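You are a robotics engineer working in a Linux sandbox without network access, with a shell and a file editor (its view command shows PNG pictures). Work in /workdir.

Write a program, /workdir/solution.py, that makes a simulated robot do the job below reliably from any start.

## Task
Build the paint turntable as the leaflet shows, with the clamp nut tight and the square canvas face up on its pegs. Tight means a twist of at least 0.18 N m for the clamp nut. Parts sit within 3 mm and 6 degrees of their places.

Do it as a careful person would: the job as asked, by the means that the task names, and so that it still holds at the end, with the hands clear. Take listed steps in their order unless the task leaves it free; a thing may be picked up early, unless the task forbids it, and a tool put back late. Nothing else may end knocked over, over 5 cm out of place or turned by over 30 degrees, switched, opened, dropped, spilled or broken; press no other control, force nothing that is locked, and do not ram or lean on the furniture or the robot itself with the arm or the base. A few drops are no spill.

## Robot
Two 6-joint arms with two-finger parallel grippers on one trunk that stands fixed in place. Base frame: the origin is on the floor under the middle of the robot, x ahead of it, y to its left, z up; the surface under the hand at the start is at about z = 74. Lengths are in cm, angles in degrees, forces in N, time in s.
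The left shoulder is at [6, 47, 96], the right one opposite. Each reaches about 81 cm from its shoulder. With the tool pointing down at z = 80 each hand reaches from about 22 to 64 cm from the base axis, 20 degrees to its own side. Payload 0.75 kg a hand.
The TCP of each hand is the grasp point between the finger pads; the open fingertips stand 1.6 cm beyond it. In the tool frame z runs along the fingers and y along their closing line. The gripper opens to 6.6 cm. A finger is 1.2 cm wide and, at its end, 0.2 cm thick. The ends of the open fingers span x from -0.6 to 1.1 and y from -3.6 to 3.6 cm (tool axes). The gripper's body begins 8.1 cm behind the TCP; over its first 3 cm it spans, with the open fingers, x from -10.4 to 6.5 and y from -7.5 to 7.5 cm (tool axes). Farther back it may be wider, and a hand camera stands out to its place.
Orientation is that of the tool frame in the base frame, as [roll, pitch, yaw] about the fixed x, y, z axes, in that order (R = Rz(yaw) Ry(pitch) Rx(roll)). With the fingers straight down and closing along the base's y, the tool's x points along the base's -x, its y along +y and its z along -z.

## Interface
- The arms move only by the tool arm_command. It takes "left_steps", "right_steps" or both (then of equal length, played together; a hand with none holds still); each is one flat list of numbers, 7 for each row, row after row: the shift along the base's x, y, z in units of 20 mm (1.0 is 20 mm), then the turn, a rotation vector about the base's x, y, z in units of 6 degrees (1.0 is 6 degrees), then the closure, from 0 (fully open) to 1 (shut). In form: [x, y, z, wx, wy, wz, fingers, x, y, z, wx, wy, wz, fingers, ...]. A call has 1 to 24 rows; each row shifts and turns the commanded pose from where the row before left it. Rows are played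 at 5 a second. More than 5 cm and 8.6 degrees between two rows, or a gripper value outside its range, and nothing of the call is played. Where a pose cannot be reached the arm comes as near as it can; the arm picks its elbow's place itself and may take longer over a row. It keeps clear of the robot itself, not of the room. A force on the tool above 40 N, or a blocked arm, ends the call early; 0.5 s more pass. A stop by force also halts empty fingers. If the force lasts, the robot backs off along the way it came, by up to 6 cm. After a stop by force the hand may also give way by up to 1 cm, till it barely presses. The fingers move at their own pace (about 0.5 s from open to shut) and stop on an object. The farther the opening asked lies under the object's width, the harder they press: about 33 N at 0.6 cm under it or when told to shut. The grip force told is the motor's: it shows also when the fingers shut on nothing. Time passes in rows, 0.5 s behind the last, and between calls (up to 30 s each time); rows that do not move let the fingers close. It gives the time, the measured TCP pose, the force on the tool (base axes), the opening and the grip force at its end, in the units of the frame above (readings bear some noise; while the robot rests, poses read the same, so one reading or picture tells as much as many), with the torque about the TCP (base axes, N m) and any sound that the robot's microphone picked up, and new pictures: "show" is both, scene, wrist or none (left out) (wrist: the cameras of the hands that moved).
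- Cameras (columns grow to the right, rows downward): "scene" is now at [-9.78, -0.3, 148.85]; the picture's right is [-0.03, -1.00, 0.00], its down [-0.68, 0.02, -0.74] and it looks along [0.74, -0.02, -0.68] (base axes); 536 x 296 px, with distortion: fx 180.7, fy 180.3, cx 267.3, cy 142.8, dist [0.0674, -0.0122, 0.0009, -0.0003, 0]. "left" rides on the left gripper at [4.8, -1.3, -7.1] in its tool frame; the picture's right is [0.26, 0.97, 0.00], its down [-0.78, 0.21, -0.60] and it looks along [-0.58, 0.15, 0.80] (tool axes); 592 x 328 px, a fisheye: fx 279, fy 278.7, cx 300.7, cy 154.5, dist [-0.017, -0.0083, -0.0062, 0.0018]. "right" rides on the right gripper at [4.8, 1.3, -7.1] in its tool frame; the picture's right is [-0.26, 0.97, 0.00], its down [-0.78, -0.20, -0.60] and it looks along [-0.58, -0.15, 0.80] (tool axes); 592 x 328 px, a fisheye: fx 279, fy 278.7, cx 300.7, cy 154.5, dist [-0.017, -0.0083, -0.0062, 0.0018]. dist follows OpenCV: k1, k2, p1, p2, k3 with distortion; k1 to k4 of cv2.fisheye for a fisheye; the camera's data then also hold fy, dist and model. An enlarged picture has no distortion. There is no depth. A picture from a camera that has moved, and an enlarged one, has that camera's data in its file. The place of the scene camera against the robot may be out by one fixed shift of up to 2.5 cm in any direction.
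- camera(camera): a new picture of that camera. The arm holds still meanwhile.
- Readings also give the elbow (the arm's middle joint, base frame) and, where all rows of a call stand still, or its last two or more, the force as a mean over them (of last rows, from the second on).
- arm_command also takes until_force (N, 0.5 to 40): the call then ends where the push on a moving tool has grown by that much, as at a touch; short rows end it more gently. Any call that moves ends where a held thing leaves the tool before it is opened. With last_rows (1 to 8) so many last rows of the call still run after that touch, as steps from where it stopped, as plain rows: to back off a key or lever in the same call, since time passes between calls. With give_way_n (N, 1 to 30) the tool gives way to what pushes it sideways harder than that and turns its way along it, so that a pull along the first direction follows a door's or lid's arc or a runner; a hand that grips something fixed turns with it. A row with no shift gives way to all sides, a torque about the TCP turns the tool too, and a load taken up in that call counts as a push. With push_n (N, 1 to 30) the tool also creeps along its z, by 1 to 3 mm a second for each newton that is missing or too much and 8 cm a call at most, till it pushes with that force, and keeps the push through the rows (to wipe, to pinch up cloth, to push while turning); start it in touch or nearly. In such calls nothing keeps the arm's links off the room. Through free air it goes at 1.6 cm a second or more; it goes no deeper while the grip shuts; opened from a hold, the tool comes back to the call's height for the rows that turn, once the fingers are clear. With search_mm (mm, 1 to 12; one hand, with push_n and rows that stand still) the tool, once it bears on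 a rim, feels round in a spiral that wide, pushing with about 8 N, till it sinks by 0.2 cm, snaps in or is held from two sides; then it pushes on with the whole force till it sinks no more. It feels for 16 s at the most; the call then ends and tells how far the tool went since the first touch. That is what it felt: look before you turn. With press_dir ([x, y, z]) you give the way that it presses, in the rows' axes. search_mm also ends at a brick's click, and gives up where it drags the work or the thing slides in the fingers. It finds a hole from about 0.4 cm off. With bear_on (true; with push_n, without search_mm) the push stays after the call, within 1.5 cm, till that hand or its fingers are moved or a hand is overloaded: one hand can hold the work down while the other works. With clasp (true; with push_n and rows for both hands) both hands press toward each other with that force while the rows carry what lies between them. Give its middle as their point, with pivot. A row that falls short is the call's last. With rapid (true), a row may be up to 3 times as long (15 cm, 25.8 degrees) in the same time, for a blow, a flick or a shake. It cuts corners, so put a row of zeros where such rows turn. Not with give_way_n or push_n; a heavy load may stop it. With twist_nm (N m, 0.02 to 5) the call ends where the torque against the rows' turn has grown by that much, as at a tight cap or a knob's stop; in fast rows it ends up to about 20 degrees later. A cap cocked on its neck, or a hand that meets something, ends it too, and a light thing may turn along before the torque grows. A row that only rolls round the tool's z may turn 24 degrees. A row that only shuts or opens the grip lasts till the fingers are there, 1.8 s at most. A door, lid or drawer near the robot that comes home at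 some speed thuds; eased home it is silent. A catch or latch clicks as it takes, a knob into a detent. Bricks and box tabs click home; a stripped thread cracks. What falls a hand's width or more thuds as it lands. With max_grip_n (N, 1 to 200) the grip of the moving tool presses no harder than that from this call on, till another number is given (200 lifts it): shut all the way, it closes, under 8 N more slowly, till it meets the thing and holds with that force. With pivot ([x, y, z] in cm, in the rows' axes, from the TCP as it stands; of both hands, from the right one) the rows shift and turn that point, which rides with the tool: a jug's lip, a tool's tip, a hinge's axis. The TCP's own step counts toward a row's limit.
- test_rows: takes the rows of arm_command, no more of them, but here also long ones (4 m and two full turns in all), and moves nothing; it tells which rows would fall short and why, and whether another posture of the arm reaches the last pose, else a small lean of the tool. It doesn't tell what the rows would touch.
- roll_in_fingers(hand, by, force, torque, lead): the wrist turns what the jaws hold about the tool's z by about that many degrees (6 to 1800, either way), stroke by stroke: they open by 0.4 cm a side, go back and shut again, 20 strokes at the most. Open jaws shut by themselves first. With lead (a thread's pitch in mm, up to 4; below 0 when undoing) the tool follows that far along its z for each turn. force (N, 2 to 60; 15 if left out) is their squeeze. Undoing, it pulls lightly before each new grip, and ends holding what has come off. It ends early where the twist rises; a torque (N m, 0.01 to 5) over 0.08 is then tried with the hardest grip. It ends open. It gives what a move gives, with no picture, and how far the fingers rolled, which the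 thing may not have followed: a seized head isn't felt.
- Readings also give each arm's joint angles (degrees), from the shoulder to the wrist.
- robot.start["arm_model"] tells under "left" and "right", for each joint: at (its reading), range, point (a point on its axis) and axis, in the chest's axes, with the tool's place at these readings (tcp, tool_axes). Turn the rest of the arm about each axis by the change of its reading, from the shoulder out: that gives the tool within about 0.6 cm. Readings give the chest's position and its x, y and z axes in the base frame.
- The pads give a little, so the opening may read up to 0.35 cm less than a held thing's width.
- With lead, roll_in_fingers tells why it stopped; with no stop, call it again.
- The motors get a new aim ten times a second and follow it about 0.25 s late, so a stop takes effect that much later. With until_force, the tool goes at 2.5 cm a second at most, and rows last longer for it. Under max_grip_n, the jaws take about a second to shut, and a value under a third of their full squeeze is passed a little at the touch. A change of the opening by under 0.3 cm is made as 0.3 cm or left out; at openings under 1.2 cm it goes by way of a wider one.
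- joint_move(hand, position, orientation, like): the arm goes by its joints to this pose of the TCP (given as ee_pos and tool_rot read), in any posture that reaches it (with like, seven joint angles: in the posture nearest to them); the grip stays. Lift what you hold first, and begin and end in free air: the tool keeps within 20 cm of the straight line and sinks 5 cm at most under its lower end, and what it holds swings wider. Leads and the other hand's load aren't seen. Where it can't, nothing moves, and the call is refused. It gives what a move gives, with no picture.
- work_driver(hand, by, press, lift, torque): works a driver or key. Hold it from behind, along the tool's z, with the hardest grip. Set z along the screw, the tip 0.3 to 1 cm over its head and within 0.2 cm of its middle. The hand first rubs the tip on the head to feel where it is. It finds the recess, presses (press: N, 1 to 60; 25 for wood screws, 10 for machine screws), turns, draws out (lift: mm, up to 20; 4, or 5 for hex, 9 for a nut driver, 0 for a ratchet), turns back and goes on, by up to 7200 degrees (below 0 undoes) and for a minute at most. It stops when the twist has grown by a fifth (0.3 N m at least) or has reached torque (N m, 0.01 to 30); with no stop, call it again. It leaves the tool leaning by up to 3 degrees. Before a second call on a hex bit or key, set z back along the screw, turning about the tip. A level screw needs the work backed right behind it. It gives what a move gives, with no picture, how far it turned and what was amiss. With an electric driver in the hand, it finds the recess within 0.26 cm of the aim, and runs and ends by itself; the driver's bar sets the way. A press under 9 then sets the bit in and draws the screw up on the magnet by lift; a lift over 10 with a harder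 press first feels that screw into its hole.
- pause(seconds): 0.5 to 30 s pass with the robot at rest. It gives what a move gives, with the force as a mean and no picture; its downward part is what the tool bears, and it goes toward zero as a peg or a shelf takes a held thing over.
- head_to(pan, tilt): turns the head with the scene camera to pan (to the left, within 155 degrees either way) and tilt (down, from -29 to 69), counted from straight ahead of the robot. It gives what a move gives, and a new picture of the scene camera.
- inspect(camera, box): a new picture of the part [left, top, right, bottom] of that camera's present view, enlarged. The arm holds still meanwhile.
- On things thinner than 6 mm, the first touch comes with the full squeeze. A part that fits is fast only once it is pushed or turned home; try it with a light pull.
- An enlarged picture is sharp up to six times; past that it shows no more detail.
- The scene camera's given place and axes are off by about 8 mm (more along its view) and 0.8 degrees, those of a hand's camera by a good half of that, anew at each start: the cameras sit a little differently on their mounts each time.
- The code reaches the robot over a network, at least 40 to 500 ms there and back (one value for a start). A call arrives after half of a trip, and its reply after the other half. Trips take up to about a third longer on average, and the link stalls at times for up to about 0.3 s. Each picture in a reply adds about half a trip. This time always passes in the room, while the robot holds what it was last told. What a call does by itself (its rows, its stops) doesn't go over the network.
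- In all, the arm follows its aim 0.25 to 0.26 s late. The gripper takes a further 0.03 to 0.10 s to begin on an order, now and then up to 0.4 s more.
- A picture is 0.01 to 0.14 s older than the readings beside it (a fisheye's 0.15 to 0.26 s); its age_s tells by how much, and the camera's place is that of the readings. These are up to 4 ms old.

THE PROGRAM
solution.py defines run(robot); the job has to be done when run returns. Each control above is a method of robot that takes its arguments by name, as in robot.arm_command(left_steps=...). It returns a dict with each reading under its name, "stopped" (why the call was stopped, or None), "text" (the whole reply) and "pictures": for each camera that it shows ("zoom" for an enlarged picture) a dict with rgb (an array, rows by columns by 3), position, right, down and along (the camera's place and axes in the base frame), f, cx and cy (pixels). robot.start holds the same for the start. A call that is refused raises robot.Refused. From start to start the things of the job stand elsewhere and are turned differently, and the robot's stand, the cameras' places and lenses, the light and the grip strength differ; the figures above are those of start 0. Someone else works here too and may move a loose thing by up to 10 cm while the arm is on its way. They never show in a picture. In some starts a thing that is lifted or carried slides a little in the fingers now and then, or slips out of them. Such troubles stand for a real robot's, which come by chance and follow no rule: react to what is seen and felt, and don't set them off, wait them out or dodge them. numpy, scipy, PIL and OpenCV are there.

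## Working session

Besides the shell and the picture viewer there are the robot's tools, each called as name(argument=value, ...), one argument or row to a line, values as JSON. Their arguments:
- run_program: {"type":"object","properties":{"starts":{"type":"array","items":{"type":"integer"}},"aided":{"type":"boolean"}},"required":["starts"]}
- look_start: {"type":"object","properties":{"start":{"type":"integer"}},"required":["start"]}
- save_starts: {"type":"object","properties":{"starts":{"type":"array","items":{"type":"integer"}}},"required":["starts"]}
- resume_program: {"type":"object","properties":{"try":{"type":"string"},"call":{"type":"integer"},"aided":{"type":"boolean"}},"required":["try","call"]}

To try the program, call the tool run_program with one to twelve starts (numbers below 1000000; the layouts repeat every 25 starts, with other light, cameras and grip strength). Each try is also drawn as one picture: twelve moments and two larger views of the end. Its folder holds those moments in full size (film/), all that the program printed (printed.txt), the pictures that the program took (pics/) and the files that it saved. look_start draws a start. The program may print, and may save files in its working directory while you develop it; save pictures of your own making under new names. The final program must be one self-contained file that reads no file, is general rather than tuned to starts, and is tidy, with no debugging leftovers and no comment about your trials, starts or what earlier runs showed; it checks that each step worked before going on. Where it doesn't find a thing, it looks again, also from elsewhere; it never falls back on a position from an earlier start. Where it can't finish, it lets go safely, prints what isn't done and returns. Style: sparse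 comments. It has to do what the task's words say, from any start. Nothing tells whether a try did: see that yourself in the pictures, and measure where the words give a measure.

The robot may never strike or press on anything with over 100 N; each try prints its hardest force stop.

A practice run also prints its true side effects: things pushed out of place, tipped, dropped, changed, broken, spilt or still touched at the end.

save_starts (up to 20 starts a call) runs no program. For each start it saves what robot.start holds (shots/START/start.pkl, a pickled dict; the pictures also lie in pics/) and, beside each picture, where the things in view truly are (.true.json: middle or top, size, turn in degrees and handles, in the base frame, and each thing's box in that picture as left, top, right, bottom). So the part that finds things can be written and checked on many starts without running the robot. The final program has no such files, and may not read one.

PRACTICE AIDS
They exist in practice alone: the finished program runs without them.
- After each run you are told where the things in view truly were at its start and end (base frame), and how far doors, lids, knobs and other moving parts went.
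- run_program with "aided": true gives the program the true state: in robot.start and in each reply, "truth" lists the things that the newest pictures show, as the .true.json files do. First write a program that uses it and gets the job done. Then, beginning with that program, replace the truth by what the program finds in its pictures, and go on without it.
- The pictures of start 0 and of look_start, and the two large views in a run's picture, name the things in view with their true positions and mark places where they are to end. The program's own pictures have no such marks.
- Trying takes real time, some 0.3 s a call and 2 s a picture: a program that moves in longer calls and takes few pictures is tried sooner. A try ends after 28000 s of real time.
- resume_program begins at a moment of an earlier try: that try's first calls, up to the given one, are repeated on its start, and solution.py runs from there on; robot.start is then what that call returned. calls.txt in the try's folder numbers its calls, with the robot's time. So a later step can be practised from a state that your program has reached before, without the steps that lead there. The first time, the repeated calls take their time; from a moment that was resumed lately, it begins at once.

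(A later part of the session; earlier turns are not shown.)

run_program(
  starts=[28,29,36,41,44,32],
  aided=true,
)

```text
start 28: the program ran to its end; ended at 650 s after 397 calls; force stops 0; side effects: spin hub on the floor; picture: runs/074_start28/film.png
truly, at the start (base frame, cm): thrust bearing middle [35.3, 16.0, 75.4], turned -90.0 degrees; turntable hub middle [23.9, 36.0, 77.5], turned -177.0 degrees; turntable arm middle [43.0, 21.5, 75.5], turned 108.0 degrees; turntable arm middle [54.5, 32.8, 75.5], turned -115.0 degrees; thick washer middle [23.0, 12.8, 74.8], turned -106.0 degrees; canvas peg middle [42.7, 34.5, 77.0], turned -121.0 degrees; canvas peg middle [28.5, 16.5, 77.0], turned 93.0 degrees; canvas peg middle [36.4, 29.8, 77.0], turned 82.0 degrees; canvas peg middle [39.7, 43.4, 75.1], turned 169.0 degrees; square canvas middle [40.8, -41.6, 82.5], turned -90.0 degrees; splash wall middle [40.8, -21.9, 80.4], turned 0.0 degrees; splash wall middle [40.8, -26.4, 80.4], turned 0.0 degrees; splash wall middle [40.8, -30.9, 80.4], turned 0.0 degrees; splash wall middle [40.8, -35.4, 80.4], turned 0.0 degrees; clamp nut middle [54.8, 18.9, 75.5], turned 147.0 degrees; turntable base middle [40.8, -4.0, 77.2], turned -90.0 degrees
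truly, at the end (base frame, cm): thrust bearing middle [40.8, -4.0, 77.2], turned -30.0 degrees; turntable arm middle [43.0, 21.5, 75.5], turned 108.0 degrees; turntable arm middle [54.5, 32.8, 75.5], turned -115.0 degrees; thick washer middle [23.0, 12.8, 74.8], turned -106.0 degrees; canvas peg middle [42.7, 34.5, 77.0], turned -121.0 degrees; canvas peg middle [28.5, 16.5, 77.0], turned 93.0 degrees; canvas peg middle [36.4, 29.8, 77.0], turned 82.0 degrees; canvas peg middle [39.7, 43.4, 75.1], turned 169.0 degrees; square canvas middle [40.8, -41.6, 82.5], turned -90.0 degrees; splash wall middle [40.8, -21.8, 80.4], turned 0.0 degrees; splash wall middle [40.8, -26.3, 80.4], turned 0.0 degrees; splash wall middle [40.8, -30.8, 80.4], turned 0.0 degrees; splash wall middle [40.8, -35.3, 80.4], turned 0.0 degrees; clamp nut middle [54.8, 18.9, 75.5], turned 147.0 degrees
Setback: the left arm was stopped: stopped in row 6 (left hand): the held thing left the tool; the commanded p
Setback: the hub is not to be found
Setback: the hub is not to be found
Setback: the hub is not to be found
Setback: the hub is not to be found
Setback: the hub is not to be found
Setback: the hub is not to be found
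Not done: the hub is not fitted; the yellow arm is not fitted; the blue arm is not fitted; the washer is not f
calls 397 clock 649.5 real 781 cpu 170 mem 389

start 29: the program ran to its end; ended at 1567 s after 929 calls; force stops 0; side effects: none; picture: runs/074_start29/film.png
truly, at the start (base frame, cm): thrust bearing middle [43.4, 22.2, 75.4], turned 140.0 degrees; turntable hub middle [38.6, 33.3, 77.5], turned 143.0 degrees; turntable arm middle [54.8, 26.0, 75.5], turned -90.0 degrees; turntable arm middle [63.7, 33.1, 75.5], turned -66.0 degrees; thick washer middle [52.0, 13.7, 75.1], turned -66.0 degrees; canvas peg middle [50.8, 24.4, 77.0], turned 8.0 degrees; canvas peg middle [64.5, 21.2, 77.0], turned 9.0 degrees; canvas peg middle [48.0, 37.2, 77.0], turned 156.0 degrees; canvas peg middle [32.9, 16.2, 76.1], turned -88.0 degrees; square canvas middle [50.8, -41.6, 82.5], turned -90.0 degrees; splash wall middle [50.8, -22.2, 80.4], turned 0.0 degrees; splash wall middle [50.8, -26.7, 80.4], turned 0.0 degrees; splash wall middle [50.8, -31.2, 80.4], turned 0.0 degrees; splash wall middle [50.8, -35.7, 80.4], turned 0.0 degrees; clamp nut middle [32.1, 24.8, 74.6], turned -61.0 degrees; turntable base middle [50.8, -4.0, 77.2], turned -90.0 degrees
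truly, at the end (base frame, cm): thrust bearing middle [50.5, -4.1, 77.2], turned 28.0 degrees; turntable hub middle [50.6, -4.1, 80.3], turned -139.0 degrees; turntable arm middle [50.6, -4.1, 80.8], turned -135.0 degrees; turntable arm middle [50.6, -4.1, 80.8], turned 135.0 degrees; thick washer middle [50.5, -4.1, 81.6], turned 55.0 degrees; canvas peg middle [55.1, -8.5, 82.4], turned 115.0 degrees; canvas peg middle [46.0, 0.4, 82.4], turned -41.0 degrees; canvas peg middle [46.1, -8.6, 82.4], turned -7.0 degrees; canvas peg middle [55.0, 0.5, 82.4], turned 93.0 degrees; square canvas middle [50.7, -4.2, 84.4], turned -180.0 degrees; splash wall middle [37.9, -4.1, 81.6], turned 90.0 degrees; splash wall middle [50.7, 8.8, 81.6], turned 0.0 degrees; splash wall middle [50.4, -16.8, 81.6], turned 0.0 degrees; splash wall middle [63.5, -4.2, 81.6], turned 90.0 degrees; clamp nut middle [50.6, -4.1, 82.5], turned 37.0 degrees
Setback: the right arm was stopped: stopped in row 4 (right hand): the held thing left the tool; the commanded
Setback: the right arm was stopped: stopped in row 5 (right hand): the held thing left the tool; the commanded
Setback: the wall does not stand in its slots
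The turntable is built.
calls 929 clock 1567.4 real 2441 cpu 157 mem 702

start 36: the program ran to its end; ended at 681 s after 413 calls; force stops 0; side effects: none; picture: runs/074_start36/film.png
truly, at the start (base frame, cm): thrust bearing middle [38.8, 32.5, 75.4], turned 48.0 degrees; turntable hub middle [66.8, 31.2, 76.4], turned 26.0 degrees; turntable arm middle [49.8, 26.0, 75.5], turned -90.0 degrees; turntable arm middle [53.8, 13.7, 75.5], turned 4.0 degrees; thick washer middle [43.8, 23.8, 75.1], turned 51.0 degrees; canvas peg middle [55.6, 34.3, 77.0], turned -119.0 degrees; canvas peg middle [28.1, 38.8, 76.1], turned -179.0 degrees; canvas peg middle [61.4, 19.7, 77.0], turned 55.0 degrees; canvas peg middle [58.9, 25.0, 77.0], turned 149.0 degrees; square canvas middle [45.8, -41.6, 82.5], turned -90.0 degrees; splash wall middle [45.8, -21.9, 80.4], turned 0.0 degrees; splash wall middle [45.8, -26.4, 80.4], turned 0.0 degrees; splash wall middle [45.8, -30.9, 80.4], turned 0.0 degrees; splash wall middle [45.8, -35.4, 80.4], turned 0.0 degrees; clamp nut middle [46.5, 40.6, 75.3], turned 77.0 degrees; turntable base middle [45.8, -4.0, 77.2], turned -90.0 degrees
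truly, at the end (base frame, cm): thrust bearing middle [45.8, -4.0, 77.2], turned 104.0 degrees; turntable hub middle [66.8, 31.2, 76.4], turned 26.0 degrees; turntable arm middle [49.8, 26.0, 75.5], turned -90.0 degrees; turntable arm middle [53.8, 13.7, 75.5], turned 4.0 degrees; thick washer middle [43.8, 23.8, 75.1], turned 51.0 degrees; canvas peg middle [55.6, 34.3, 77.0], turned -119.0 degrees; canvas peg middle [28.1, 38.8, 76.1], turned -179.0 degrees; canvas peg middle [61.4, 19.7, 77.0], turned 55.0 degrees; canvas peg middle [58.9, 25.0, 77.0], turned 149.0 degrees; square canvas middle [45.8, -41.6, 82.5], turned -90.0 degrees; splash wall middle [45.8, -21.8, 80.4], turned 0.0 degrees; splash wall middle [45.8, -26.3, 80.4], turned 0.0 degrees; splash wall middle [45.8, -30.8, 80.4], turned 0.0 degrees; splash wall middle [45.8, -35.3, 80.4], turned 0.0 degrees; clamp nut middle [46.5, 40.6, 75.3], turned 77.0 degrees
Setback: the hub is not to be found
Setback: the hub is not to be found
Setback: the hub is not to be found
Setback: the hub is not to be found
Setback: the hub is not to be found
Setback: the hub is not to be found
Setback: the hub is not to be found
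Not done: the hub is not fitted; the yellow arm is not fitted; the blue arm is not fitted; the washer is not f
calls 413 clock 681.1 real 808 cpu 202 mem 381

start 41: the program ran to its end; ended at 1552 s after 897 calls; force stops 0; side effects: none; picture: runs/074_start41/film.png
truly, at the start (base frame, cm): thrust bearing middle [43.8, 14.1, 75.4], turned 118.0 degrees; turntable hub middle [42.5, 21.7, 77.5], turned 162.0 degrees; turntable arm middle [49.8, 26.0, 75.5], turned -90.0 degrees; turntable arm middle [60.0, 22.1, 75.5], turned -71.0 degrees; thick washer middle [45.0, 35.2, 75.1], turned -60.0 degrees; canvas peg middle [50.3, 48.9, 75.1], turned 151.0 degrees; canvas peg middle [29.2, 38.0, 77.0], turned 8.0 degrees; canvas peg middle [30.9, 17.1, 77.0], turned 0.0 degrees; canvas peg middle [39.2, 30.7, 77.0], turned -26.0 degrees; square canvas middle [45.8, -41.6, 82.5], turned -90.0 degrees; splash wall middle [45.8, -21.9, 80.4], turned 0.0 degrees; splash wall middle [45.8, -26.4, 80.4], turned 0.0 degrees; splash wall middle [45.8, -30.9, 80.4], turned 0.0 degrees; splash wall middle [45.8, -35.4, 80.4], turned 0.0 degrees; clamp nut middle [53.9, 39.3, 75.5], turned -112.0 degrees; turntable base middle [45.8, -4.0, 77.2], turned -90.0 degrees
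truly, at the end (base frame, cm): turntable hub middle [45.8, -4.0, 80.3], turned -138.0 degrees; turntable arm middle [45.8, -4.0, 80.8], turned -134.0 degrees; turntable arm middle [45.8, -4.0, 80.8], turned 136.0 degrees; canvas peg middle [41.2, 0.5, 82.4], turned 121.0 degrees; canvas peg middle [50.4, -8.5, 82.4], turned -163.0 degrees; canvas peg middle [41.3, -8.6, 82.4], turned 150.0 degrees; square canvas middle [45.9, -4.2, 84.4], turned -180.0 degrees; splash wall middle [32.9, -4.0, 81.6], turned 90.0 degrees; splash wall middle [45.7, 8.7, 81.6], turned 0.0 degrees; splash wall middle [58.7, -4.1, 81.6], turned 90.0 degrees; splash wall middle [45.9, -16.9, 81.6], turned 0.0 degrees; clamp nut middle [45.8, -4.0, 82.5], turned 52.0 degrees
Setback: the wall does not stand in its slots
Setback: the wall does not stand in its slots
Setback: the wall does not stand in its slots
The turntable is built.
calls 897 clock 1551.5 real 2539 cpu 164 mem 709

start 44: the program ran to its end; ended at 1791 s after 871 calls; force stops 0; side effects: none; picture: runs/074_start44/film.png
truly, at the start (base frame, cm): thrust bearing middle [33.9, 21.0, 75.4], turned 176.0 degrees; turntable hub middle [67.6, 19.3, 77.5], turned 106.0 degrees; turntable arm middle [57.4, 41.1, 75.3], turned -25.0 degrees; turntable arm middle [61.8, 26.0, 75.5], turned -90.0 degrees; thick washer middle [42.9, 28.2, 75.1], turned 118.0 degrees; canvas peg middle [30.6, 29.8, 75.2], turned -172.0 degrees; canvas peg middle [56.6, 20.3, 77.0], turned -30.0 degrees; canvas peg middle [36.3, 13.8, 77.0], turned 168.0 degrees; canvas peg middle [47.8, 16.8, 77.0], turned 20.0 degrees; square canvas middle [50.8, -41.6, 82.5], turned -90.0 degrees; splash wall middle [50.8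, -21.9, 80.4], turned 0.0 degrees; splash wall middle [50.8, -26.4, 80.4], turned 0.0 degrees; splash wall middle [50.8, -30.9, 80.4], turned 0.0 degrees; splash wall middle [50.8, -35.4, 80.4], turned 0.0 degrees; clamp nut middle [42.7, 19.7, 75.5], turned 11.0 degrees; turntable base middle [50.8, -4.0, 77.2], turned -90.0 degrees
truly, at the end (base frame, cm): thrust bearing middle [50.7, -4.1, 77.2], turned 120.0 degrees; turntable hub middle [50.8, -4.0, 80.3], turned 41.0 degrees; turntable arm middle [50.8, -4.0, 80.8], turned -135.0 degrees; turntable arm middle [50.8, -4.0, 80.8], turned 136.0 degrees; thick washer middle [50.8, -4.1, 81.6], turned 38.0 degrees; canvas peg middle [55.2, 0.5, 82.4], turned 41.0 degrees; canvas peg middle [55.3, -8.4, 82.4], turned 122.0 degrees; canvas peg middle [46.2, 0.5, 82.4], turned -89.0 degrees; canvas peg middle [46.3, -8.6, 82.4], turned -149.0 degrees; square canvas middle [50.8, -4.1, 84.4], turned -180.0 degrees; splash wall middle [50.7, 8.9, 81.6], turned 0.0 degrees; splash wall middle [38.1, -4.0, 81.6], turned 90.0 degrees; splash wall middle [50.9, -16.8, 81.6], turned 0.0 degrees; splash wall middle [63.7, -4.1, 81.6], turned 90.0 degrees; clamp nut middle [50.8, -4.0, 82.5], turned -73.0 degrees
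Setback: the right arm was stopped: stopped in row 6 (right hand): the held thing left the tool; the commanded
Setback: the right arm was stopped: stopped in row 6 (right hand): the held thing left the tool; the commanded
Setback: no clear way for the right hand
Setback: the wall does not stand in its slots
Setback: the wall does not stand in its slots
The turntable is built.
calls 871 clock 1791.2 real 2651 cpu 168 mem 576

start 32: the program ran to its end; ended at 579 s after 342 calls; force stops 0; side effects: none; picture: runs/074_start32/film.png
truly, at the start (base frame, cm): thrust bearing middle [28.5, 39.2, 75.3], turned -114.0 degrees; turntable hub middle [50.0, 43.7, 76.5], turned -111.0 degrees; turntable arm middle [41.7, 14.4, 75.5], turned 174.0 degrees; turntable arm middle [56.9, 28.1, 75.5], turned 22.0 degrees; thick washer middle [62.3, 19.1, 75.1], turned 180.0 degrees; canvas peg middle [44.8, 36.0, 77.0], turned 145.0 degrees; canvas peg middle [29.3, 26.1, 77.0], turned 112.0 degrees; canvas peg middle [28.1, 1.7, 76.1], turned -134.0 degrees; canvas peg middle [40.6, 19.9, 77.0], turned 109.0 degrees; square canvas middle [45.8, -41.5, 82.5], turned -90.0 degrees; splash wall middle [45.8, -21.8, 80.4], turned 0.0 degrees; splash wall middle [45.8, -26.3, 80.4], turned 0.0 degrees; splash wall middle [45.8, -30.8, 80.4], turned 0.0 degrees; splash wall middle [45.8, -35.3, 80.4], turned 0.0 degrees; clamp nut middle [35.7, 33.6, 75.5], turned -122.0 degrees; turntable base middle [45.8, -4.0, 77.2], turned -90.0 degrees
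truly, at the end (base frame, cm): thrust bearing middle [45.8, -4.0, 77.2], turned 74.0 degrees; turntable hub middle [50.0, 43.7, 76.5], turned -111.0 degrees; turntable arm middle [41.7, 14.4, 75.5], turned 174.0 degrees; turntable arm middle [56.9, 28.1, 75.5], turned 22.0 degrees; thick washer middle [62.3, 19.1, 75.1], turned 180.0 degrees; canvas peg middle [44.8, 36.0, 77.0], turned 145.0 degrees; canvas peg middle [29.3, 26.1, 77.0], turned 112.0 degrees; canvas peg middle [28.1, 1.7, 76.1], turned -134.0 degrees; canvas peg middle [40.6, 19.9, 77.0], turned 109.0 degrees; square canvas middle [45.8, -41.5, 82.5], turned -90.0 degrees; splash wall middle [45.8, -21.8, 80.4], turned 0.0 degrees; splash wall middle [45.8, -26.3, 80.4], turned 0.0 degrees; splash wall middle [45.8, -30.8, 80.4], turned 0.0 degrees; splash wall middle [45.8, -35.3, 80.4], turned 0.0 degrees; clamp nut middle [35.7, 33.6, 75.5], turned -122.0 degrees
Setback: the hub is not to be found
Setback: the hub is not to be found
Setback: the hub is not to be found
Setback: the hub is out of reach
Setback: the hub is not to be found
Setback: the hub is out of reach
Setback: the hub is not to be found
Not done: the hub is not fitted; the yellow arm is not fitted; the blue arm is not fitted; the washer is not f
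calls 342 clock 579.4 real 726 cpu 194 mem 381
```

```bash
cd /workdir && for s in 28 36 32; do echo == $s; cut -c1-260 runs/074_start$s/log.txt | head -48; done
```

```text
== 28
   survey thru[35.1 16.2 75.3]0.80 peg[28.2 16.7 77. ]0.68 clam[54.5 18.9 75.5]0.66 blue[54.4 32.8 75.4]0.65 peg[36.3 30.  77. ]0.63 wash[22.5 13.1 75.2]0.62 peg[42.6 34.6 77. ]0.61 hub[23.7 36.2 77.6]0.60 yell[42.8 21.6 75.5]0.58 peg[39.8 43.6 75. ]0.52 17.5s
## checkpoint s0 call 54 clock 102.2
leg thrust bearing left [-0.36  0.    2.02] lean 26 True 0.0 [40.28 -3.9  76.7 ]
   spot 57 thrust bearing True 0.82[34.74 16.04 75.34] tilt 0[([35.3, 16.0, 75.4], -90.0, 0)] 0.3s
   spot 57 peg True 0.83[27.92 16.59 76.97] tilt 1[([28.5, 16.5, 77.0], 93.0, 0)] 0.4s
   spot 57 yellow arm True 0.55[42.58 21.43 75.37] tilt 1[([43.0, 21.5, 75.5], 108.0, 0)] 0.2s
   spot 59 thrust bearing True 0.74[34.77 15.97 75.35] tilt 0[([35.3, 16.0, 75.4], -90.0, 0)] 0.3s
   pick 64 True gap 3.02 score 0.61 crooked False [-0.05  0.09  0.06 -0.25 -0.01  0.  ] 16.7s
   check_base 0.61[ 0.13 -0.2   0.07 -0.28 -0.48 -0.09] 0.4s
 * 67  thrust bearing [-0.04  0.16  4.44  0.53  0.48  0.  ] 0.59 gap 3.02 [40.35 -3.94 81.71] [([40.7, -3.9, 81.6], -30.0, 0)]
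   check_base 0.59[ 0.05 -0.15  0.08 -0.07 -0.23 -0.02] 0.4s
 * 70  thrust bearing [-0.01  0.05  3.3   0.3   0.31  0.  ] 0.60 gap 3.02 [40.31 -3.99 80.58] [([40.7, -3.9, 80.4], -30.0, 0)]
   check_base 0.58[ 0.09 -0.16  0.06 -0.07 -0.2  -0.03] 0.4s
 * 79  thrust bearing [ 0.05 -0.06  2.59  1.32  1.48  0.  ] 0.60 gap 3.02 [40.42 -4.13 79.85] [([40.8, -4.1, 79.7], -30.0, 2)]
   check_base 0.60[ 0.09 -0.21  0.09  0.13 -0.15  0.22] 0.3s
   sight_part 86 thrust bearing h 2.56 score 0.71[([40.8, -4.1, 79.7], -30.0, 2)] 2.1s
   check_base 0.64[-0.16 -0.09 -0.26  0.21  0.11  0.15] 0.3s
   sight_part 90 thrust bearing h 2.50 score 0.63[([40.8, -4.1, 79.7], -30.0, 2)] 2.2s
   press -0.04 75.1s
   check_base 0.66[-0.19 -0.09 -0.28  0.22 -0.01  0.16] 0.2s
   sight_part 117 thrust bearing h -0.03 score 0.51[([40.8, -4.0, 77.2], -30.0, 0)] 2.0s
## checkpoint s1 call 117 clock 198.8
leg hub left [0.52 0.   3.03] lean 30 True 0.0 [40.09 -4.   77.42]
   spot 121 hub True 0.83[23.49 36.22 77.47] tilt 1[([23.9, 36.0, 77.5], -177.0, 0)] 0.6s
   spot 123 hub True 0.74[23.5  36.16 77.47] tilt 1[([23.9, 36.0, 77.5], -177.0, 0)] 0.5s
   STOP 128 stopped in row 6 (left hand): the held thing left the tool; the commanded pose is now the measured one
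Setback: the left arm was stopped: stopped in row 6 (left hand): the held thing left the tool; the commanded pose is now the measured one
witness 0.76 2783 [ 0.02  0.01  0.   -0.   -0.    0.  ]
   survey peg[28.2 16.7 77. ]0.68 clam[54.5 18.9 75.5]0.66 blue[54.4 32.8 75.4]0.65 peg[36.3 30.  77. ]0.63 peg[42.6 34.6 77. ]0.63 wash[22.5 13.1 75.1]0.61 yell[42.8 21.6 75.4]0.58 peg[39.8 43.6 75.1]0.51 13.3s
   survey peg[28.2 16.7 77. ]0.69 clam[54.5 18.9 75.5]0.67 blue[54.4 32.8 75.4]0.65 peg[36.3 30.  77. ]0.65 peg[42.6 34.6 77. ]0.62 wash[22.5 13.1 75.1]0.61 yell[42.8 21.6 75.5]0.58 peg[39.8 43.6 75.1]0.51 19.4s
Setback: the hub is not to be found
witness 0.76 2783 [-0.    0.    0.   -0.01 -0.   -0.01]
   survey peg[28.2 16.7 77. ]0.68 clam[54.5 18.9 75.5]0.66 blue[54.4 32.8 75.4]0.65 peg[36.3 30.  77. ]0.64 peg[42.6 34.6 77. ]0.62 wash[22.5 13.1 75.1]0.62 yell[42.8 21.6 75.5]0.58 peg[39.8 43.6 75.1]0.52 9.3s
   survey peg[28.2 16.7 77. ]0.68 clam[54.5 18.9 75.5]0.66 blue[54.4 32.8 75.4]0.65 peg[36.3 30.  77. ]0.64 peg[42.6 34.6 77. ]0.62 wash[22.5 13.1 75.1]0.62 yell[42.8 21.6 75.5]0.58 peg[39.8 43.6 75.1]0.52 19.6s
Setback: the hub is not to be found
witness 0.75 2783 [ 0.   -0.    0.   -0.01 -0.    0.  ]
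   survey peg[28.2 16.7 77. ]0.68 clam[54.5 18.9 75.5]0.66 blue[54.4 32.8 75.4]0.65 peg[36.3 30.  77. ]0.64 peg[42.6 34.6 77. ]0.63 wash[22.5 13.1 75.1]0.61 yell[42.8 21.6 75.4]0.58 peg[39.8 43.6 75.1]0.51 9.9s
   survey peg[28.2 16.7 77. ]0.68 clam[54.5 18.9 75.5]0.66 blue[54.4 32.8 75.4]0.65 peg[36.3 30.  77. ]0.65 peg[42.6 34.6 77. ]0.62 wash[22.5 13.  75.2]0.61 yell[42.8 21.6 75.4]0.58 peg[39.8 43.6 75.1]0.51 19.7s
Setback: the hub is not to be found
witness 0.75 2783 [-0.    0.    0.   -0.01 -0.   -0.  ]
   survey peg[28.2 16.7 77. ]0.68 clam[54.5 18.9 75.5]0.66 blue[54.4 32.8 75.4]0.65 peg[36.3 30.  77. ]0.64 peg[42.6 34.6 77. ]0.62 wash[22.5 13.1 75.1]0.61 yell[42.8 21.6 75.4]0.58 peg[39.8 43.6 75.1]0.51 8.3s
   survey peg[28.2 16.7 77. ]0.69 clam[54.5 18.9 75.5]0.66 blue[54.4 32.8 75.4]0.65 peg[36.3 30.  77. ]0.65 peg[42.6 34.6 77. ]0.62 wash[22.5 13.1 75.1]0.62 yell[42.8 21.6 75.5]0.58 peg[39.8 43.6 75.1]0.51 17.0s
Setback: the hub is not to be found
witness 0.76 2783 [-0.    0.    0.   -0.01 -0.   -0.  ]
   survey peg[28.2 16.7 77. ]0.68 clam[54.5 18.9 75.5]0.66 blue[54.4 32.8 75.4]0.65 peg[36.3 30.  77. ]0.65 peg[42.6 34.6 77. ]0.62 wash[22.5 13.1 75.1]0.61 yell[42.8 21.6 75.5]0.58 peg[39.8 43.6 75.1]0.51 9.7s
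   survey peg[28.2 16.7 77. ]0.68 clam[54.5 18.9 75.5]0.67 peg[36.3 30.  77. ]0.65 blue[54.4 32.8 75.4]0.65 peg[42.6 34.6 77. ]0.62 wash[22.5 13.1 75.1]0.61 yell[42.8 21.6 75.4]0.58 peg[39.8 43.6 75.1]0.51 18.8s
Setback: the hub is not to be found
witness 0.76 2783 [ 0.   -0.    0.   -0.01 -0.    0.01]
== 36
   survey thru[39.  32.5 75.3]0.80 wash[44.  23.8 75.2]0.78 blue[54.1 13.7 75.3]0.77 yell[50.  26.  75.4]0.77 peg[28.3 38.8 76.1]0.72 peg[61.6 19.6 77. ]0.67 peg[59.1 25.  77. ]0.66 peg[55.8 34.3 77. ]0.64 clam[46.7 40.6 75.3]0.56 14.6s
## checkpoint s0 call 54 clock 99.4
leg thrust bearing left [-0.5   0.    1.98] lean 34 True 0.0 [45.88 -4.05 76.7 ]
   spot 57 thrust bearing True 0.74[38.68 32.92 75.48] tilt 1[([38.8, 32.5, 75.4], 48.0, 0)] 0.2s
   spot 57 washer False 0.78[43.97 23.77 75.16] tilt 1[([43.8, 23.8, 75.1], 51.0, 0)] 0.1s
   spot 57 peg True 0.83[27.84 39.5  76.23] tilt 1[([28.1, 38.8, 76.1], -179.0, 0)] 0.4s
   spot 57 clamp nut True 0.80[46.54 41.14 75.26] tilt 31[([46.5, 40.6, 75.3], 77.0, 28)] 0.1s
   spot 60 thrust bearing True 0.75[38.35 32.21 75.48] tilt 0[([38.8, 32.5, 75.4], 48.0, 0)] 0.2s
   pick 66 True gap 3.0 score 0.64 crooked False [ 0.01 -0.1  -0.12  0.04 -0.63  0.07] 23.8s
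   check_base 0.59[ 0.22  0.12  0.03  0.6  -0.47  0.2 ] 0.4s
 * 70  thrust bearing [-0.39 -0.09  4.57 -0.7   0.8   0.  ] 0.60 gap 3.0 [45.7  -4.04 81.8 ] [([45.4, -4.0, 81.7], 104.0, 1)]
   check_base 0.59[ 0.21  0.07  0.03  0.5  -0.47  0.28] 0.2s
 * 73  thrust bearing [-0.11  0.08  3.22  0.41  0.04  0.  ] 0.62 gap 3.0 [45.96 -3.92 80.45] [([45.7, -3.9, 80.4], 104.0, 0)]
   check_base 0.58[ 0.23  0.07  0.03  0.61 -0.53  0.26] 0.2s
 * 81  thrust bearing [ 0.06 -0.1   2.62 -0.49 -1.2  -0.02] 0.61 gap 3.0 [46.14 -4.1  79.85] [([45.8, -4.1, 79.8], 104.0, 2)]
   check_base 0.58[ 0.23  0.06  0.1   0.83 -0.92  0.49] 0.3s
   sight_part 88 thrust bearing h 2.55 score 0.68[([45.8, -4.0, 79.7], 104.0, 1)] 2.5s
   check_base 0.57[ 0.11 -0.13 -0.1  -0.06  0.21 -0.03] 0.4s
   sight_part 92 thrust bearing h 2.59 score 0.62[([45.8, -4.0, 79.7], 104.0, 1)] 3.8s
   press 0.09 67.4s
   check_base 0.58[ 0.15 -0.05 -0.06  0.07 -0.02 -0.13] 0.3s
   sight_part 120 thrust bearing h -0.07 score 0.50[([45.8, -4.0, 77.2], 104.0, 0)] 2.5s
## checkpoint s1 call 120 clock 203.7
   survey wash[44.  23.8 75.2]0.78 blue[54.1 13.7 75.3]0.77 yell[50.  26.  75.4]0.77 peg[28.3 38.8 76.1]0.73 peg[61.6 19.6 77. ]0.68 peg[59.1 25.  77. ]0.68 peg[55.8 34.3 77. ]0.64 clam[46.6 40.5 75.5]0.56 24.0s
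Setback: the hub is not to be found
witness 0.77 2753 [0.01 0.02 0.   0.   0.   0.02]
   survey wash[44.  23.8 75.2]0.79 blue[54.1 13.7 75.3]0.77 yell[50.  26.  75.4]0.77 peg[28.3 38.8 76.1]0.73 peg[61.6 19.6 77. ]0.67 peg[59.1 25.  77. ]0.67 peg[55.8 34.3 77. ]0.65 clam[46.5 40.5 75.4]0.56 13.0s
   survey wash[44.  23.8 75.2]0.78 yell[50.  26.  75.4]0.77 blue[54.1 13.7 75.3]0.77 peg[28.3 38.8 76.1]0.73 peg[61.6 19.6 77. ]0.67 peg[59.1 25.  77. ]0.66 peg[55.8 34.3 77. ]0.65 clam[46.5 40.4 75.5]0.56 20.9s
Setback: the hub is not to be found
witness 0.77 2753 [ 0.  0.  0.  0.  0. -0.]
   survey wash[44.  23.8 75.2]0.78 yell[50.  26.  75.4]0.77 blue[54.1 13.7 75.3]0.77 peg[28.3 38.8 76.1]0.73 peg[61.6 19.6 77. ]0.68 peg[59.1 25.  77. ]0.67 peg[55.8 34.3 77. ]0.64 clam[46.6 40.5 75.3]0.56 11.4s
   survey wash[44.  23.8 75.2]0.78 yell[50.  26.  75.4]0.77 blue[54.1 13.7 75.3]0.77 peg[28.3 38.8 76.1]0.73 peg[61.6 19.6 77. ]0.68 peg[59.1 25.  77. ]0.66 peg[55.8 34.3 77. ]0.63 clam[46.6 40.5 75.3]0.56 21.4s
Setback: the hub is not to be found
witness 0.77 2753 [-0.  0.  0. -0.  0. -0.]
   survey wash[44.  23.8 75.2]0.79 yell[50.  26.  75.4]0.77 blue[54.1 13.7 75.3]0.76 peg[28.3 38.8 76.1]0.72 peg[59.1 25.  77. ]0.67 peg[61.6 19.6 77. ]0.66 peg[55.8 34.3 77. ]0.64 clam[46.6 40.5 75.3]0.56 14.7s
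   survey wash[44.  23.8 75.2]0.79 yell[50.  26.  75.4]0.77 blue[54.1 13.7 75.3]0.76 peg[28.3 38.8 76.1]0.73 peg[61.6 19.6 77. ]0.68 peg[59.1 25.  77. ]0.67 peg[55.8 34.3 77. ]0.63 clam[46.6 40.5 75.3]0.56 21.0s
Setback: the hub is not to be found
witness 0.77 2753 [ 0. -0.  0. -0.  0.  0.]
   survey wash[44.  23.8 75.2]0.79 yell[50.  26.  75.4]0.77 blue[54.1 13.7 75.3]0.77 peg[28.3 38.8 76.1]0.72 peg[59.1 25.  77. ]0.68 peg[61.6 19.6 77. ]0.67 peg[55.8 34.3 77. ]0.63 clam[46.5 40.4 75.5]0.56 11.3s
   survey wash[44.  23.8 75.2]0.79 yell[50.  26.  75.4]0.77 blue[54.1 13.7 75.3]0.77 peg[28.3 38.8 76.1]0.72 peg[61.6 19.6 77. ]0.67 peg[59.1 25.  77. ]0.67 peg[55.8 34.3 77. ]0.63 clam[46.6 40.5 75.3]0.57 20.7s
Setback: the hub is not to be found
witness 0.77 2753 [ 0.  0.  0. -0.  0. -0.]
   survey wash[44.  23.8 75.2]0.78 yell[50.  26.  75.4]0.77 blue[54.1 13.7 75.3]0.76 peg[28.3 38.8 76.1]0.74 peg[61.6 19.6 77. ]0.67 peg[59.1 25.  77. ]0.67 peg[55.8 34.3 77. ]0.64 clam[46.6 40.5 75.3]0.56 12.1s
   survey wash[44.  23.8 75.2]0.78 yell[50.  26.  75.4]0.77 blue[54.1 13.7 75.3]0.77 peg[28.3 38.8 76.1]0.72 peg[61.6 19.6 77. ]0.68 peg[59.1 25.  77. ]0.66 peg[55.8 34.3 77. ]0.64 clam[46.6 40.5 75.3]0.57 19.9s
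Setback: the hub is not to be found
witness 0.77 2753 [ 0. -0.  0.  0.  0.  0.]
   survey wash[44.  23.8 75.2]0.79 yell[50.  26.  75.4]0.77 blue[54.1 13.7 75.3]0.76 peg[28.3 38.8 76.1]0.73 peg[59.1 25.  77. ]0.68 peg[61.6 19.6 77. ]0.67 peg[55.8 34.3 77. ]0.64 clam[46.5 40.5 75.4]0.56 8.9s
   survey wash[44.  23.8 75.2]0.78 yell[50.  26.  75.4]0.77 blue[54.1 13.7 75.3]0.76 peg[28.3 38.8 76.1]0.72 peg[61.6 19.6 77. ]0.67 peg[59.1 25.  77. ]0.67 peg[55.8 34.3 77. ]0.64 clam[46.7 40.6 75.3]0.57 16.5s
== 32
   survey yell[41.4 14.4 75.4]0.81 blue[56.6 28.2 75.5]0.78 clam[35.3 33.6 75.6]0.69 wash[62.  19.1 75.1]0.69 peg[29.  26.2 77. ]0.66 peg[44.5 36.1 77. ]0.62 peg[27.8  1.7 76.1]0.56 peg[40.3 19.9 77. ]0.55 thru[28.2 39.4 75. ]0.52 22.7s
## checkpoint s0 call 54 clock 100.9
leg thrust bearing left [-0.5   0.    1.98] lean 34 True 0.0 [45.42 -4.   76.7 ]
   spot 58 thrust bearing True 0.77[27.51 39.43 75.15] tilt 34[([28.5, 39.2, 75.3], -114.0, 34)] 0.5s
   spot 58 clamp nut False 0.69[35.31 33.61 75.57] tilt 0[([35.7, 33.6, 75.5], -122.0, 0)] 0.2s
   spot 60 thrust bearing True 0.67[27.53 39.47 75.24] tilt 34[([28.5, 39.2, 75.3], -114.0, 34)] 0.4s
   pick 66 True gap 3.02 score 0.63 crooked False [-0.28  0.14  0.07  0.72 -4.46 -0.32] 20.0s
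   check_base 0.62[ 0.15  0.13 -0.04  0.21 -0.59  0.2 ] 0.3s
 * 70  thrust bearing [-0.03  0.01  4.59  0.22  0.71  0.  ] 0.59 gap 3.02 [45.52 -3.87 81.74] [([45.8, -3.9, 81.7], 75.0, 1)]
   check_base 0.60[ 0.13  0.13 -0.02  0.08 -0.44  0.03] 0.4s
 * 75  thrust bearing [ 0.04 -0.01  3.19  0.39  0.66  0.  ] 0.61 gap 3.02 [45.59 -3.89 80.37] [([45.8, -4.0, 80.3], 75.0, 1)]
   check_base 0.55[ 0.22  0.1  -0.06  0.18 -0.48  0.32] 0.4s
 * 89  thrust bearing [-0.   -0.01  2.56  0.61  1.77  0.01] 0.60 gap 3.02 [45.63 -3.93 79.69] [([45.8, -4.0, 79.7], 75.0, 2)]
   check_base 0.60[ 0.05  0.11  0.01  0.36 -0.53  0.09] 0.3s
   sight_part 98 thrust bearing h 2.48 score 0.66[([45.8, -4.0, 79.6], 74.0, 6)] 2.6s
   check_base 0.65[-0.05 -0.13 -0.06  0.25  0.03  0.33] 0.3s
   sight_part 102 thrust bearing h 2.41 score 0.66[([45.8, -4.0, 79.6], 74.0, 6)] 2.5s
   press -0.05 75.2s
   check_base 0.66[-0.05 -0.08 -0.08  0.27  0.01  0.31] 0.3s
   sight_part 129 thrust bearing h -0.07 score 0.52[([45.8, -4.0, 77.2], 74.0, 0)] 1.9s
## checkpoint s1 call 129 clock 218.8
   survey yell[41.4 14.4 75.4]0.81 blue[56.6 28.2 75.5]0.78 clam[35.3 33.6 75.6]0.69 wash[62.  19.1 75.1]0.69 peg[29.  26.1 77. ]0.66 peg[44.5 36.1 77. ]0.61 peg[27.8  1.7 76.1]0.56 peg[40.3 19.9 77. ]0.55 24.4s
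Setback: the hub is not to be found
witness 0.77 2762 [ 0.01 -0.    0.    0.01 -0.   -0.  ]
   survey yell[41.4 14.4 75.4]0.81 blue[56.6 28.2 75.5]0.78 clam[35.3 33.6 75.6]0.69 wash[62.  19.1 75.1]0.69 peg[29.  26.1 77. ]0.66 peg[44.5 36.1 77. ]0.62 peg[27.8  1.7 76.1]0.56 peg[40.3 19.9 77. ]0.55 10.3s
   survey yell[41.4 14.4 75.4]0.80 blue[56.6 28.2 75.5]0.78 clam[35.3 33.6 75.6]0.69 wash[61.9 19.1 75.2]0.69 peg[29.  26.1 77. ]0.66 peg[44.5 36.1 77. ]0.61 peg[27.8  1.7 76.1]0.56 peg[40.3 19.9 77. ]0.55 20.2s
Setback: the hub is not to be found
witness 0.77 2763 [-0.    0.    0.    0.01 -0.    0.  ]
   survey yell[41.4 14.4 75.4]0.81 blue[56.6 28.2 75.5]0.78 clam[35.3 33.6 75.6]0.69 wash[62.  19.1 75.1]0.69 peg[29.  26.2 77. ]0.65 peg[44.5 36.1 77. ]0.61 peg[27.8  1.7 76.1]0.57 peg[40.3 19.9 77. ]0.54 11.3s
   survey yell[41.4 14.4 75.4]0.81 blue[56.6 28.2 75.5]0.78 clam[35.3 33.6 75.6]0.69 wash[62.  19.1 75.1]0.69 peg[29.  26.1 77. ]0.66 peg[44.5 36.1 77. ]0.61 peg[27.8  1.7 76.1]0.58 peg[40.3 19.9 77. ]0.55 24.2s
Setback: the hub is not to be found
witness 0.77 2762 [ 0.   -0.    0.    0.01  0.   -0.  ]
   survey yell[41.4 14.4 75.4]0.81 blue[56.6 28.2 75.5]0.78 clam[35.3 33.6 75.6]0.69 wash[62.  19.1 75.1]0.69 peg[29.  26.2 77. ]0.66 peg[44.5 36.1 77. ]0.62 peg[27.8  1.7 76.1]0.58 peg[40.3 19.9 77. ]0.55 12.3s
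   survey yell[41.4 14.4 75.4]0.81 blue[56.6 28.2 75.5]0.79 clam[35.3 33.6 75.6]0.69 wash[61.9 19.1 75.2]0.69 peg[29.  26.1 77. ]0.66 peg[44.5 36.1 77. ]0.61 peg[27.8  1.7 76.1]0.57 peg[40.3 19.9 77. ]0.55 hub[49.3 42.8 75.9]0.19 20.3s
route inf 2
snatch hub [inf inf inf inf inf inf inf inf inf inf inf inf inf inf inf inf inf]
snatch hub [inf inf inf inf inf inf inf inf inf inf inf inf inf inf inf inf inf]
snatch hub [inf inf inf inf inf inf inf inf inf inf inf inf inf inf inf inf inf]
snatch hub [inf inf inf inf inf inf inf inf inf inf inf inf inf inf inf inf inf]
Setback: the hub is out of reach
witness 0.77 2763 [-0.    0.    0.    0.01 -0.    0.  ]
   survey yell[41.4 14.4 75.4]0.81 blue[56.6 28.2 75.5]0.78 clam[35.3 33.6 75.6]0.69 wash[62.  19.1 75.1]0.69 peg[29.  26.1 77. ]0.67 peg[44.5 36.1 77. ]0.61 peg[27.8  1.7 76.1]0.57 peg[40.3 19.9 77. ]0.55 11.0s
   survey yell[41.4 14.4 75.4]0.81 blue[56.6 28.2 75.5]0.79 clam[35.3 33.6 75.6]0.70 wash[62.  19.1 75.1]0.69 peg[29.  26.1 77. ]0.66 peg[44.5 36.1 77. ]0.61 peg[27.8  1.7 76.1]0.58 peg[40.3 19.9 77. ]0.55 20.4s
Setback: the hub is not to be found
witness 0.77 2762 [ 0.   -0.    0.    0.01 -0.   -0.  ]
   survey yell[41.4 14.4 75.4]0.81 blue[56.6 28.2 75.5]0.78 clam[35.3 33.6 75.6]0.69 wash[62.  19.1 75.1]0.69 peg[29.  26.1 77. ]0.66 peg[44.5 36.1 77. ]0.61 peg[27.8  1.7 76.1]0.57 peg[40.3 19.9 77. ]0.55 12.5s
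   survey yell[41.4 14.4 75.4]0.81 blue[56.6 28.2 75.5]0.78 clam[35.3 33.6 75.6]0.69 wash[62.  19.1 75.1]0.69 peg[29.  26.1 77. ]0.66 peg[44.5 36.1 77. ]0.61 peg[27.8  1.7 76.1]0.57 peg[40.3 19.9 77. ]0.55 hub[49.3 42.8 75.9]0.20 22.6s
route inf 2
```

```bash
cd /workdir && cat src/d_wfind.py
```

```text
# ---------------------------------------------------------------- finding loose parts

class Ground:
    """The table, the board on it and the base's plate."""

    def __init__(self, board):
        self.board = self.base = board

    def height(self, points):
        on_board = (np.abs(apply(inv(self.board), points)[..., :2]) < BOARD_MODEL.bounds.hi[:2]).all(-1)
        on_plate = (np.abs(apply(inv(self.base), points)[..., :2]) < PLATE_MODEL.bounds.hi[:2]).all(-1)
        return np.where(on_plate, BOARD + PLATE, np.where(on_board, BOARD, TABLE))

    def dropped(self, kind, T):
        points = apply(T, kind.cloud)
        return shifted(T, EZ * (self.height(points) - points[:, 2]).max())

    def slopes(self, place):
        """The tilts that a step in the ground may give a thing lying near it."""
        ways = circle(0 * EZ, 1.0, 0.2)[:, :3]
        downhill = -(self.height(place + 2.4 * ways) - BOARD) @ ways
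        if np.linalg.norm(downhill) < 0.1:
            return [np.eye(3)]
        return [turn(np.cross(EZ, unit(downhill)) * a * DEG) for a in (0, 18, 36)]

    def landed(self, T, ray):
        """A level part moved along a line of sight to the nearest ground that can carry its middle."""
        ways = [ray / ray[2] * (z - T[2, 3]) for z in (TABLE, BOARD, BOARD + PLATE)]
        ways = [way for way in ways if abs(way[2]) < 1.5
                and np.isclose(self.height(T[:3, 3] + way + lattice(0.5, 0.5, 0.5, 0)), T[2, 3] + way[2]).any()]
        way = min(ways or [0 * ray], key=np.linalg.norm)
        return shifted(T, way * (1 - 0.08 / max(abs(way[2]), 0.08)))


def bluest_square(view):
    """Roughly where the base stands: its plate is bluer than the wood round it."""
    x, y = np.meshgrid(np.arange(15, 95, 0.5), np.arange(-50, 45, 0.5), indexing="ij")
    top = view.sample(view.rgb, view.pixels(np.stack([x, y, np.full_like(x, BOARD + PLATE)], -1))).astype(np.float32) + 8
    blue = np.log(top[..., 2] / top[..., 0]).clip(-0.3, 0.2)
    best = (2 * cv2.blur(blue, (58, 58)) - 1.5 * cv2.blur(blue, (72, 72))).argmax()
    return pose([x.flat[best], y.flat[best], BOARD])


class Plan:
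    """A picture laid flat on the level of the loose parts."""

    def __init__(self, view, centre, halves, ground, screen, step=0.12):
        self.view, self.ground, self.screen, self.step, self.level = view, ground, screen, step, BOARD + 1.3
        self.origin = np.r_[np.asarray(centre)[:2] - halves, self.level]
        x, y = np.meshgrid(*[np.arange(0, 2 * h, step) for h in halves], indexing="ij")
        points = self.origin + np.stack([x, y, 0 * x], -1)
        uv = view.pixels(points)
        self.known = view.usable(uv) & ((points - view.T[:3, 3]) @ view.T[:3, 2] > 1)
        self.known[self.known] = ~screen.hides(points[self.known], view.T[:3, 3])
        logs = np.log(cv2.GaussianBlur(view.rgb.astype(np.float32), (0, 0), 0.7) + 6)
        wood = (np.abs(logs[..., 0] - logs[..., 2] - 0.42) < 0.25) & (view.blind == 0)
        bright = np.median(logs[..., 1][wood]) if wood.mean() > 0.03 else np.median(logs[..., 1]) + 0.5
        r, g, b = np.moveaxis(view.sample(logs, uv), -1, 0)
        self.colour = r - g, b - g, g - bright, ramp(np.exp(g), 240, 258)

    def cells(self, points):
        eye = self.view.T[:3, 3]
        return ((eye + (points - eye) * (self.level - eye[2]) / (points[:, 2:] - eye[2])) - self.origin)[:, :2] / self.step

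    def at(self, cell, z):
        eye = self.view.T[:3, 3]
        return eye + (self.origin + np.r_[cell, 0] * self.step - eye) * (z - eye[2]) / (self.level - eye[2])

    def match(self, share, kind, T, scope):
        """Shifts a part's silhouette to where its colour fills it and is missing round it."""
        outlines = [self.cells(apply(T, piece.corners)) for piece in kind.solid.pieces]
        lo = np.floor(np.vstack(outlines).min(0)).astype(int) - 5
        size = np.ceil(np.vstack(outlines).max(0)).astype(int) + 5 - lo
        inside = np.zeros(size, np.uint8)
        for outline in outlines:
            cv2.fillConvexPoly(inside, cv2.convexHull(np.rint((outline - lo)[:, ::-1] * 8).astype(np.int32)), 1, shift=3)
        rim = cv2.dilate(inside, cv2.getStructuringElement(cv2.MORPH_ELLIPSE, (9, 9))) - inside
        n = int(scope / self.step)
        patch = cv2.warpAffine(share, np.float32([[1, 0, n - lo[1]], [0, 1, n - lo[0]]]), tuple(int(k) for k in size[::-1] + 2 * n),
                               flags=cv2.INTER_NEAREST, borderValue=0.3)
        score = cv2.matchTemplate(patch, (inside / inside.sum() - rim / rim.sum()).astype(np.float32), cv2.TM_CCORR)
        middle = apply(T, kind.middle)
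        cell = self.cells(middle[None])[0] + np.unravel_index(score.argmax(), score.shape) - n
        return score.max(), shifted(T, self.at(cell, middle[2]) - middle)

    def stand(self, kind, cell, R):
        """The pose of a part that rests on the ground and has its middle in line with a cell."""
        T = pose(self.at(cell, self.level) - R @ kind.middle, R)
        for _ in range(2):
            T = pose(self.at(cell, apply(self.ground.dropped(kind, T), kind.middle)[2]) - R @ kind.middle, R)
        return T

    def share(self, kind):
        return np.where(self.known, COLOURS[kind.colour](*self.colour), 0.3).astype(np.float32)

    def track(self, thing, scope):
        """Finds a part near its known pose by its outline, whatever lies behind it."""
        kind, slack = thing.kind, int(self.view.f[0] / 150) + 1
        starts = search(self.view, kind.solid, [thing.T], lattice(0.1, scope, scope, 0), slack, 2, self.screen)
        if kind.long:
            shifts = lattice(0.15, 4, scope, 0) @ thing.T[:3, :3].T
            starts += search(self.view, kind.solid, [thing.T @ spin(a * DEG) for a in (-3, 0, 3)], shifts, slack, 4, self.screen)
        fit = max((self.fit(kind, T) for T in starts + [thing.T]), key=lambda f: f.score)
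        cells = self.cells(apply(fit.T, kind.middle + 0.75 * (kind.cloud - kind.middle)))
        return Thing(kind, fit.T, fit.score * self.view.sample(self.share(kind), cells[None, :, ::-1]).mean() * min(2 * fit.seen, 1))

    def find(self, kind, most=8):
        share = self.share(kind)
        width = (3.5 if kind.long else 0.55 * kind.radius) / self.step
        blob = cv2.GaussianBlur(share * self.known, (0, 0), width) - 0.7 * cv2.GaussianBlur(share * self.known, (0, 0), 2.5 * width)
        peaks = np.argwhere((blob == cv2.dilate(blob, np.ones((15, 15)))) & (blob > (0.03 if kind.long else 0.12)))
        found = []
        for cell in sorted(peaks, key=lambda cell: -blob[tuple(cell)])[:most]:
            slopes = [np.eye(3)] if kind.long else self.ground.slopes(self.at(cell, self.level))
            tried = [self.match(share, kind, self.stand(kind, cell, S @ R), 4 if kind.long else 1.2)
                     for R in kind.rests for S in slopes]
            best = sorted(tried, key=lambda item: -item[0])[:2 if kind.long else 6]
            if kind.long and len(self.ground.slopes(best[0][1][:3, 3])) > 1:
                best += [(best[0][0], best[0][1] @ pose(R=turn(EX * roll * DEG))) for roll in (-25, 25)]
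            fits = [self.refine(share, kind, T) for score, T in best + tried[:1] if score > max(0.22, best[0][0] - 0.25)]
            found += sorted(fits, key=lambda thing: -thing.score)[:1]
        return [thing for thing in found if thing.score > 0.18]

    def fit(self, kind, T):
        scale = self.view.f[0] / np.linalg.norm(T[:3, 3] - self.view.T[:3, 3])
        reach = int(np.clip(0.35 * scale, 3, 12))
        fit = Fit([self.view], kind.solid, T, [0.5, 0.5, 0.2, 0.1, 0.1, 0.2], (reach, 3), screen=self.screen)
        if fit.T[2, 2] > 0.995 and not (kind.long and np.linalg.norm(T[:3, 3] - self.view.T[:3, 3]) < 30):
            fit.T = self.ground.landed(fit.T, fit.T[:3, 3] - self.view.T[:3, 3])
        return fit

    def refine(self, share, kind, T):
        fit = self.fit(kind, self.stand(kind, self.cells(apply(T, kind.middle)[None])[0], T[:3, :3]))
        odd = min(angle_between(fit.T[:3, 2], R[:, 2]) for R in kind.rests) > 12 * DEG
        likely = 1.0 if fit.T[2, 2] > 0.98 else 0.8 if odd and not kind.long else 0.9
        return Thing(kind, fit.T, likely * fit.score * self.match(share, kind, fit.T, 0)[0])


def mistaken(thing, others, view):
    """Whether a weak finding is only another part of a like colour, seen along the same line."""
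    alike = ("dark", "metal") if thing.kind.colour in ("dark", "metal") else (thing.kind.colour,)
    return thing.score < 0.6 and any(Group([(a.kind.solid, a.T)]).hides(b.middle[None], view.T[:3, 3])[0]
                                     for other in others if other.kind.colour in alike for a, b in ((thing, other), (other, thing)))


def sort_out(found, wanted, view):
    """The best of the findings that neither overlap nor exceed the kit's count."""
    kept = []
    for thing in sorted(found, key=lambda thing: -thing.score):
        free = all(a.kind.solid.distance(apply(inv(a.T), b.middle[None]))[0] > 0.8
                   for other in kept for a, b in ((thing, other), (other, thing)))
        if free and not mistaken(thing, kept, view) and sum(other.kind is thing.kind for other in kept) < wanted(thing.kind):
            kept.append(thing)
    return kept
```

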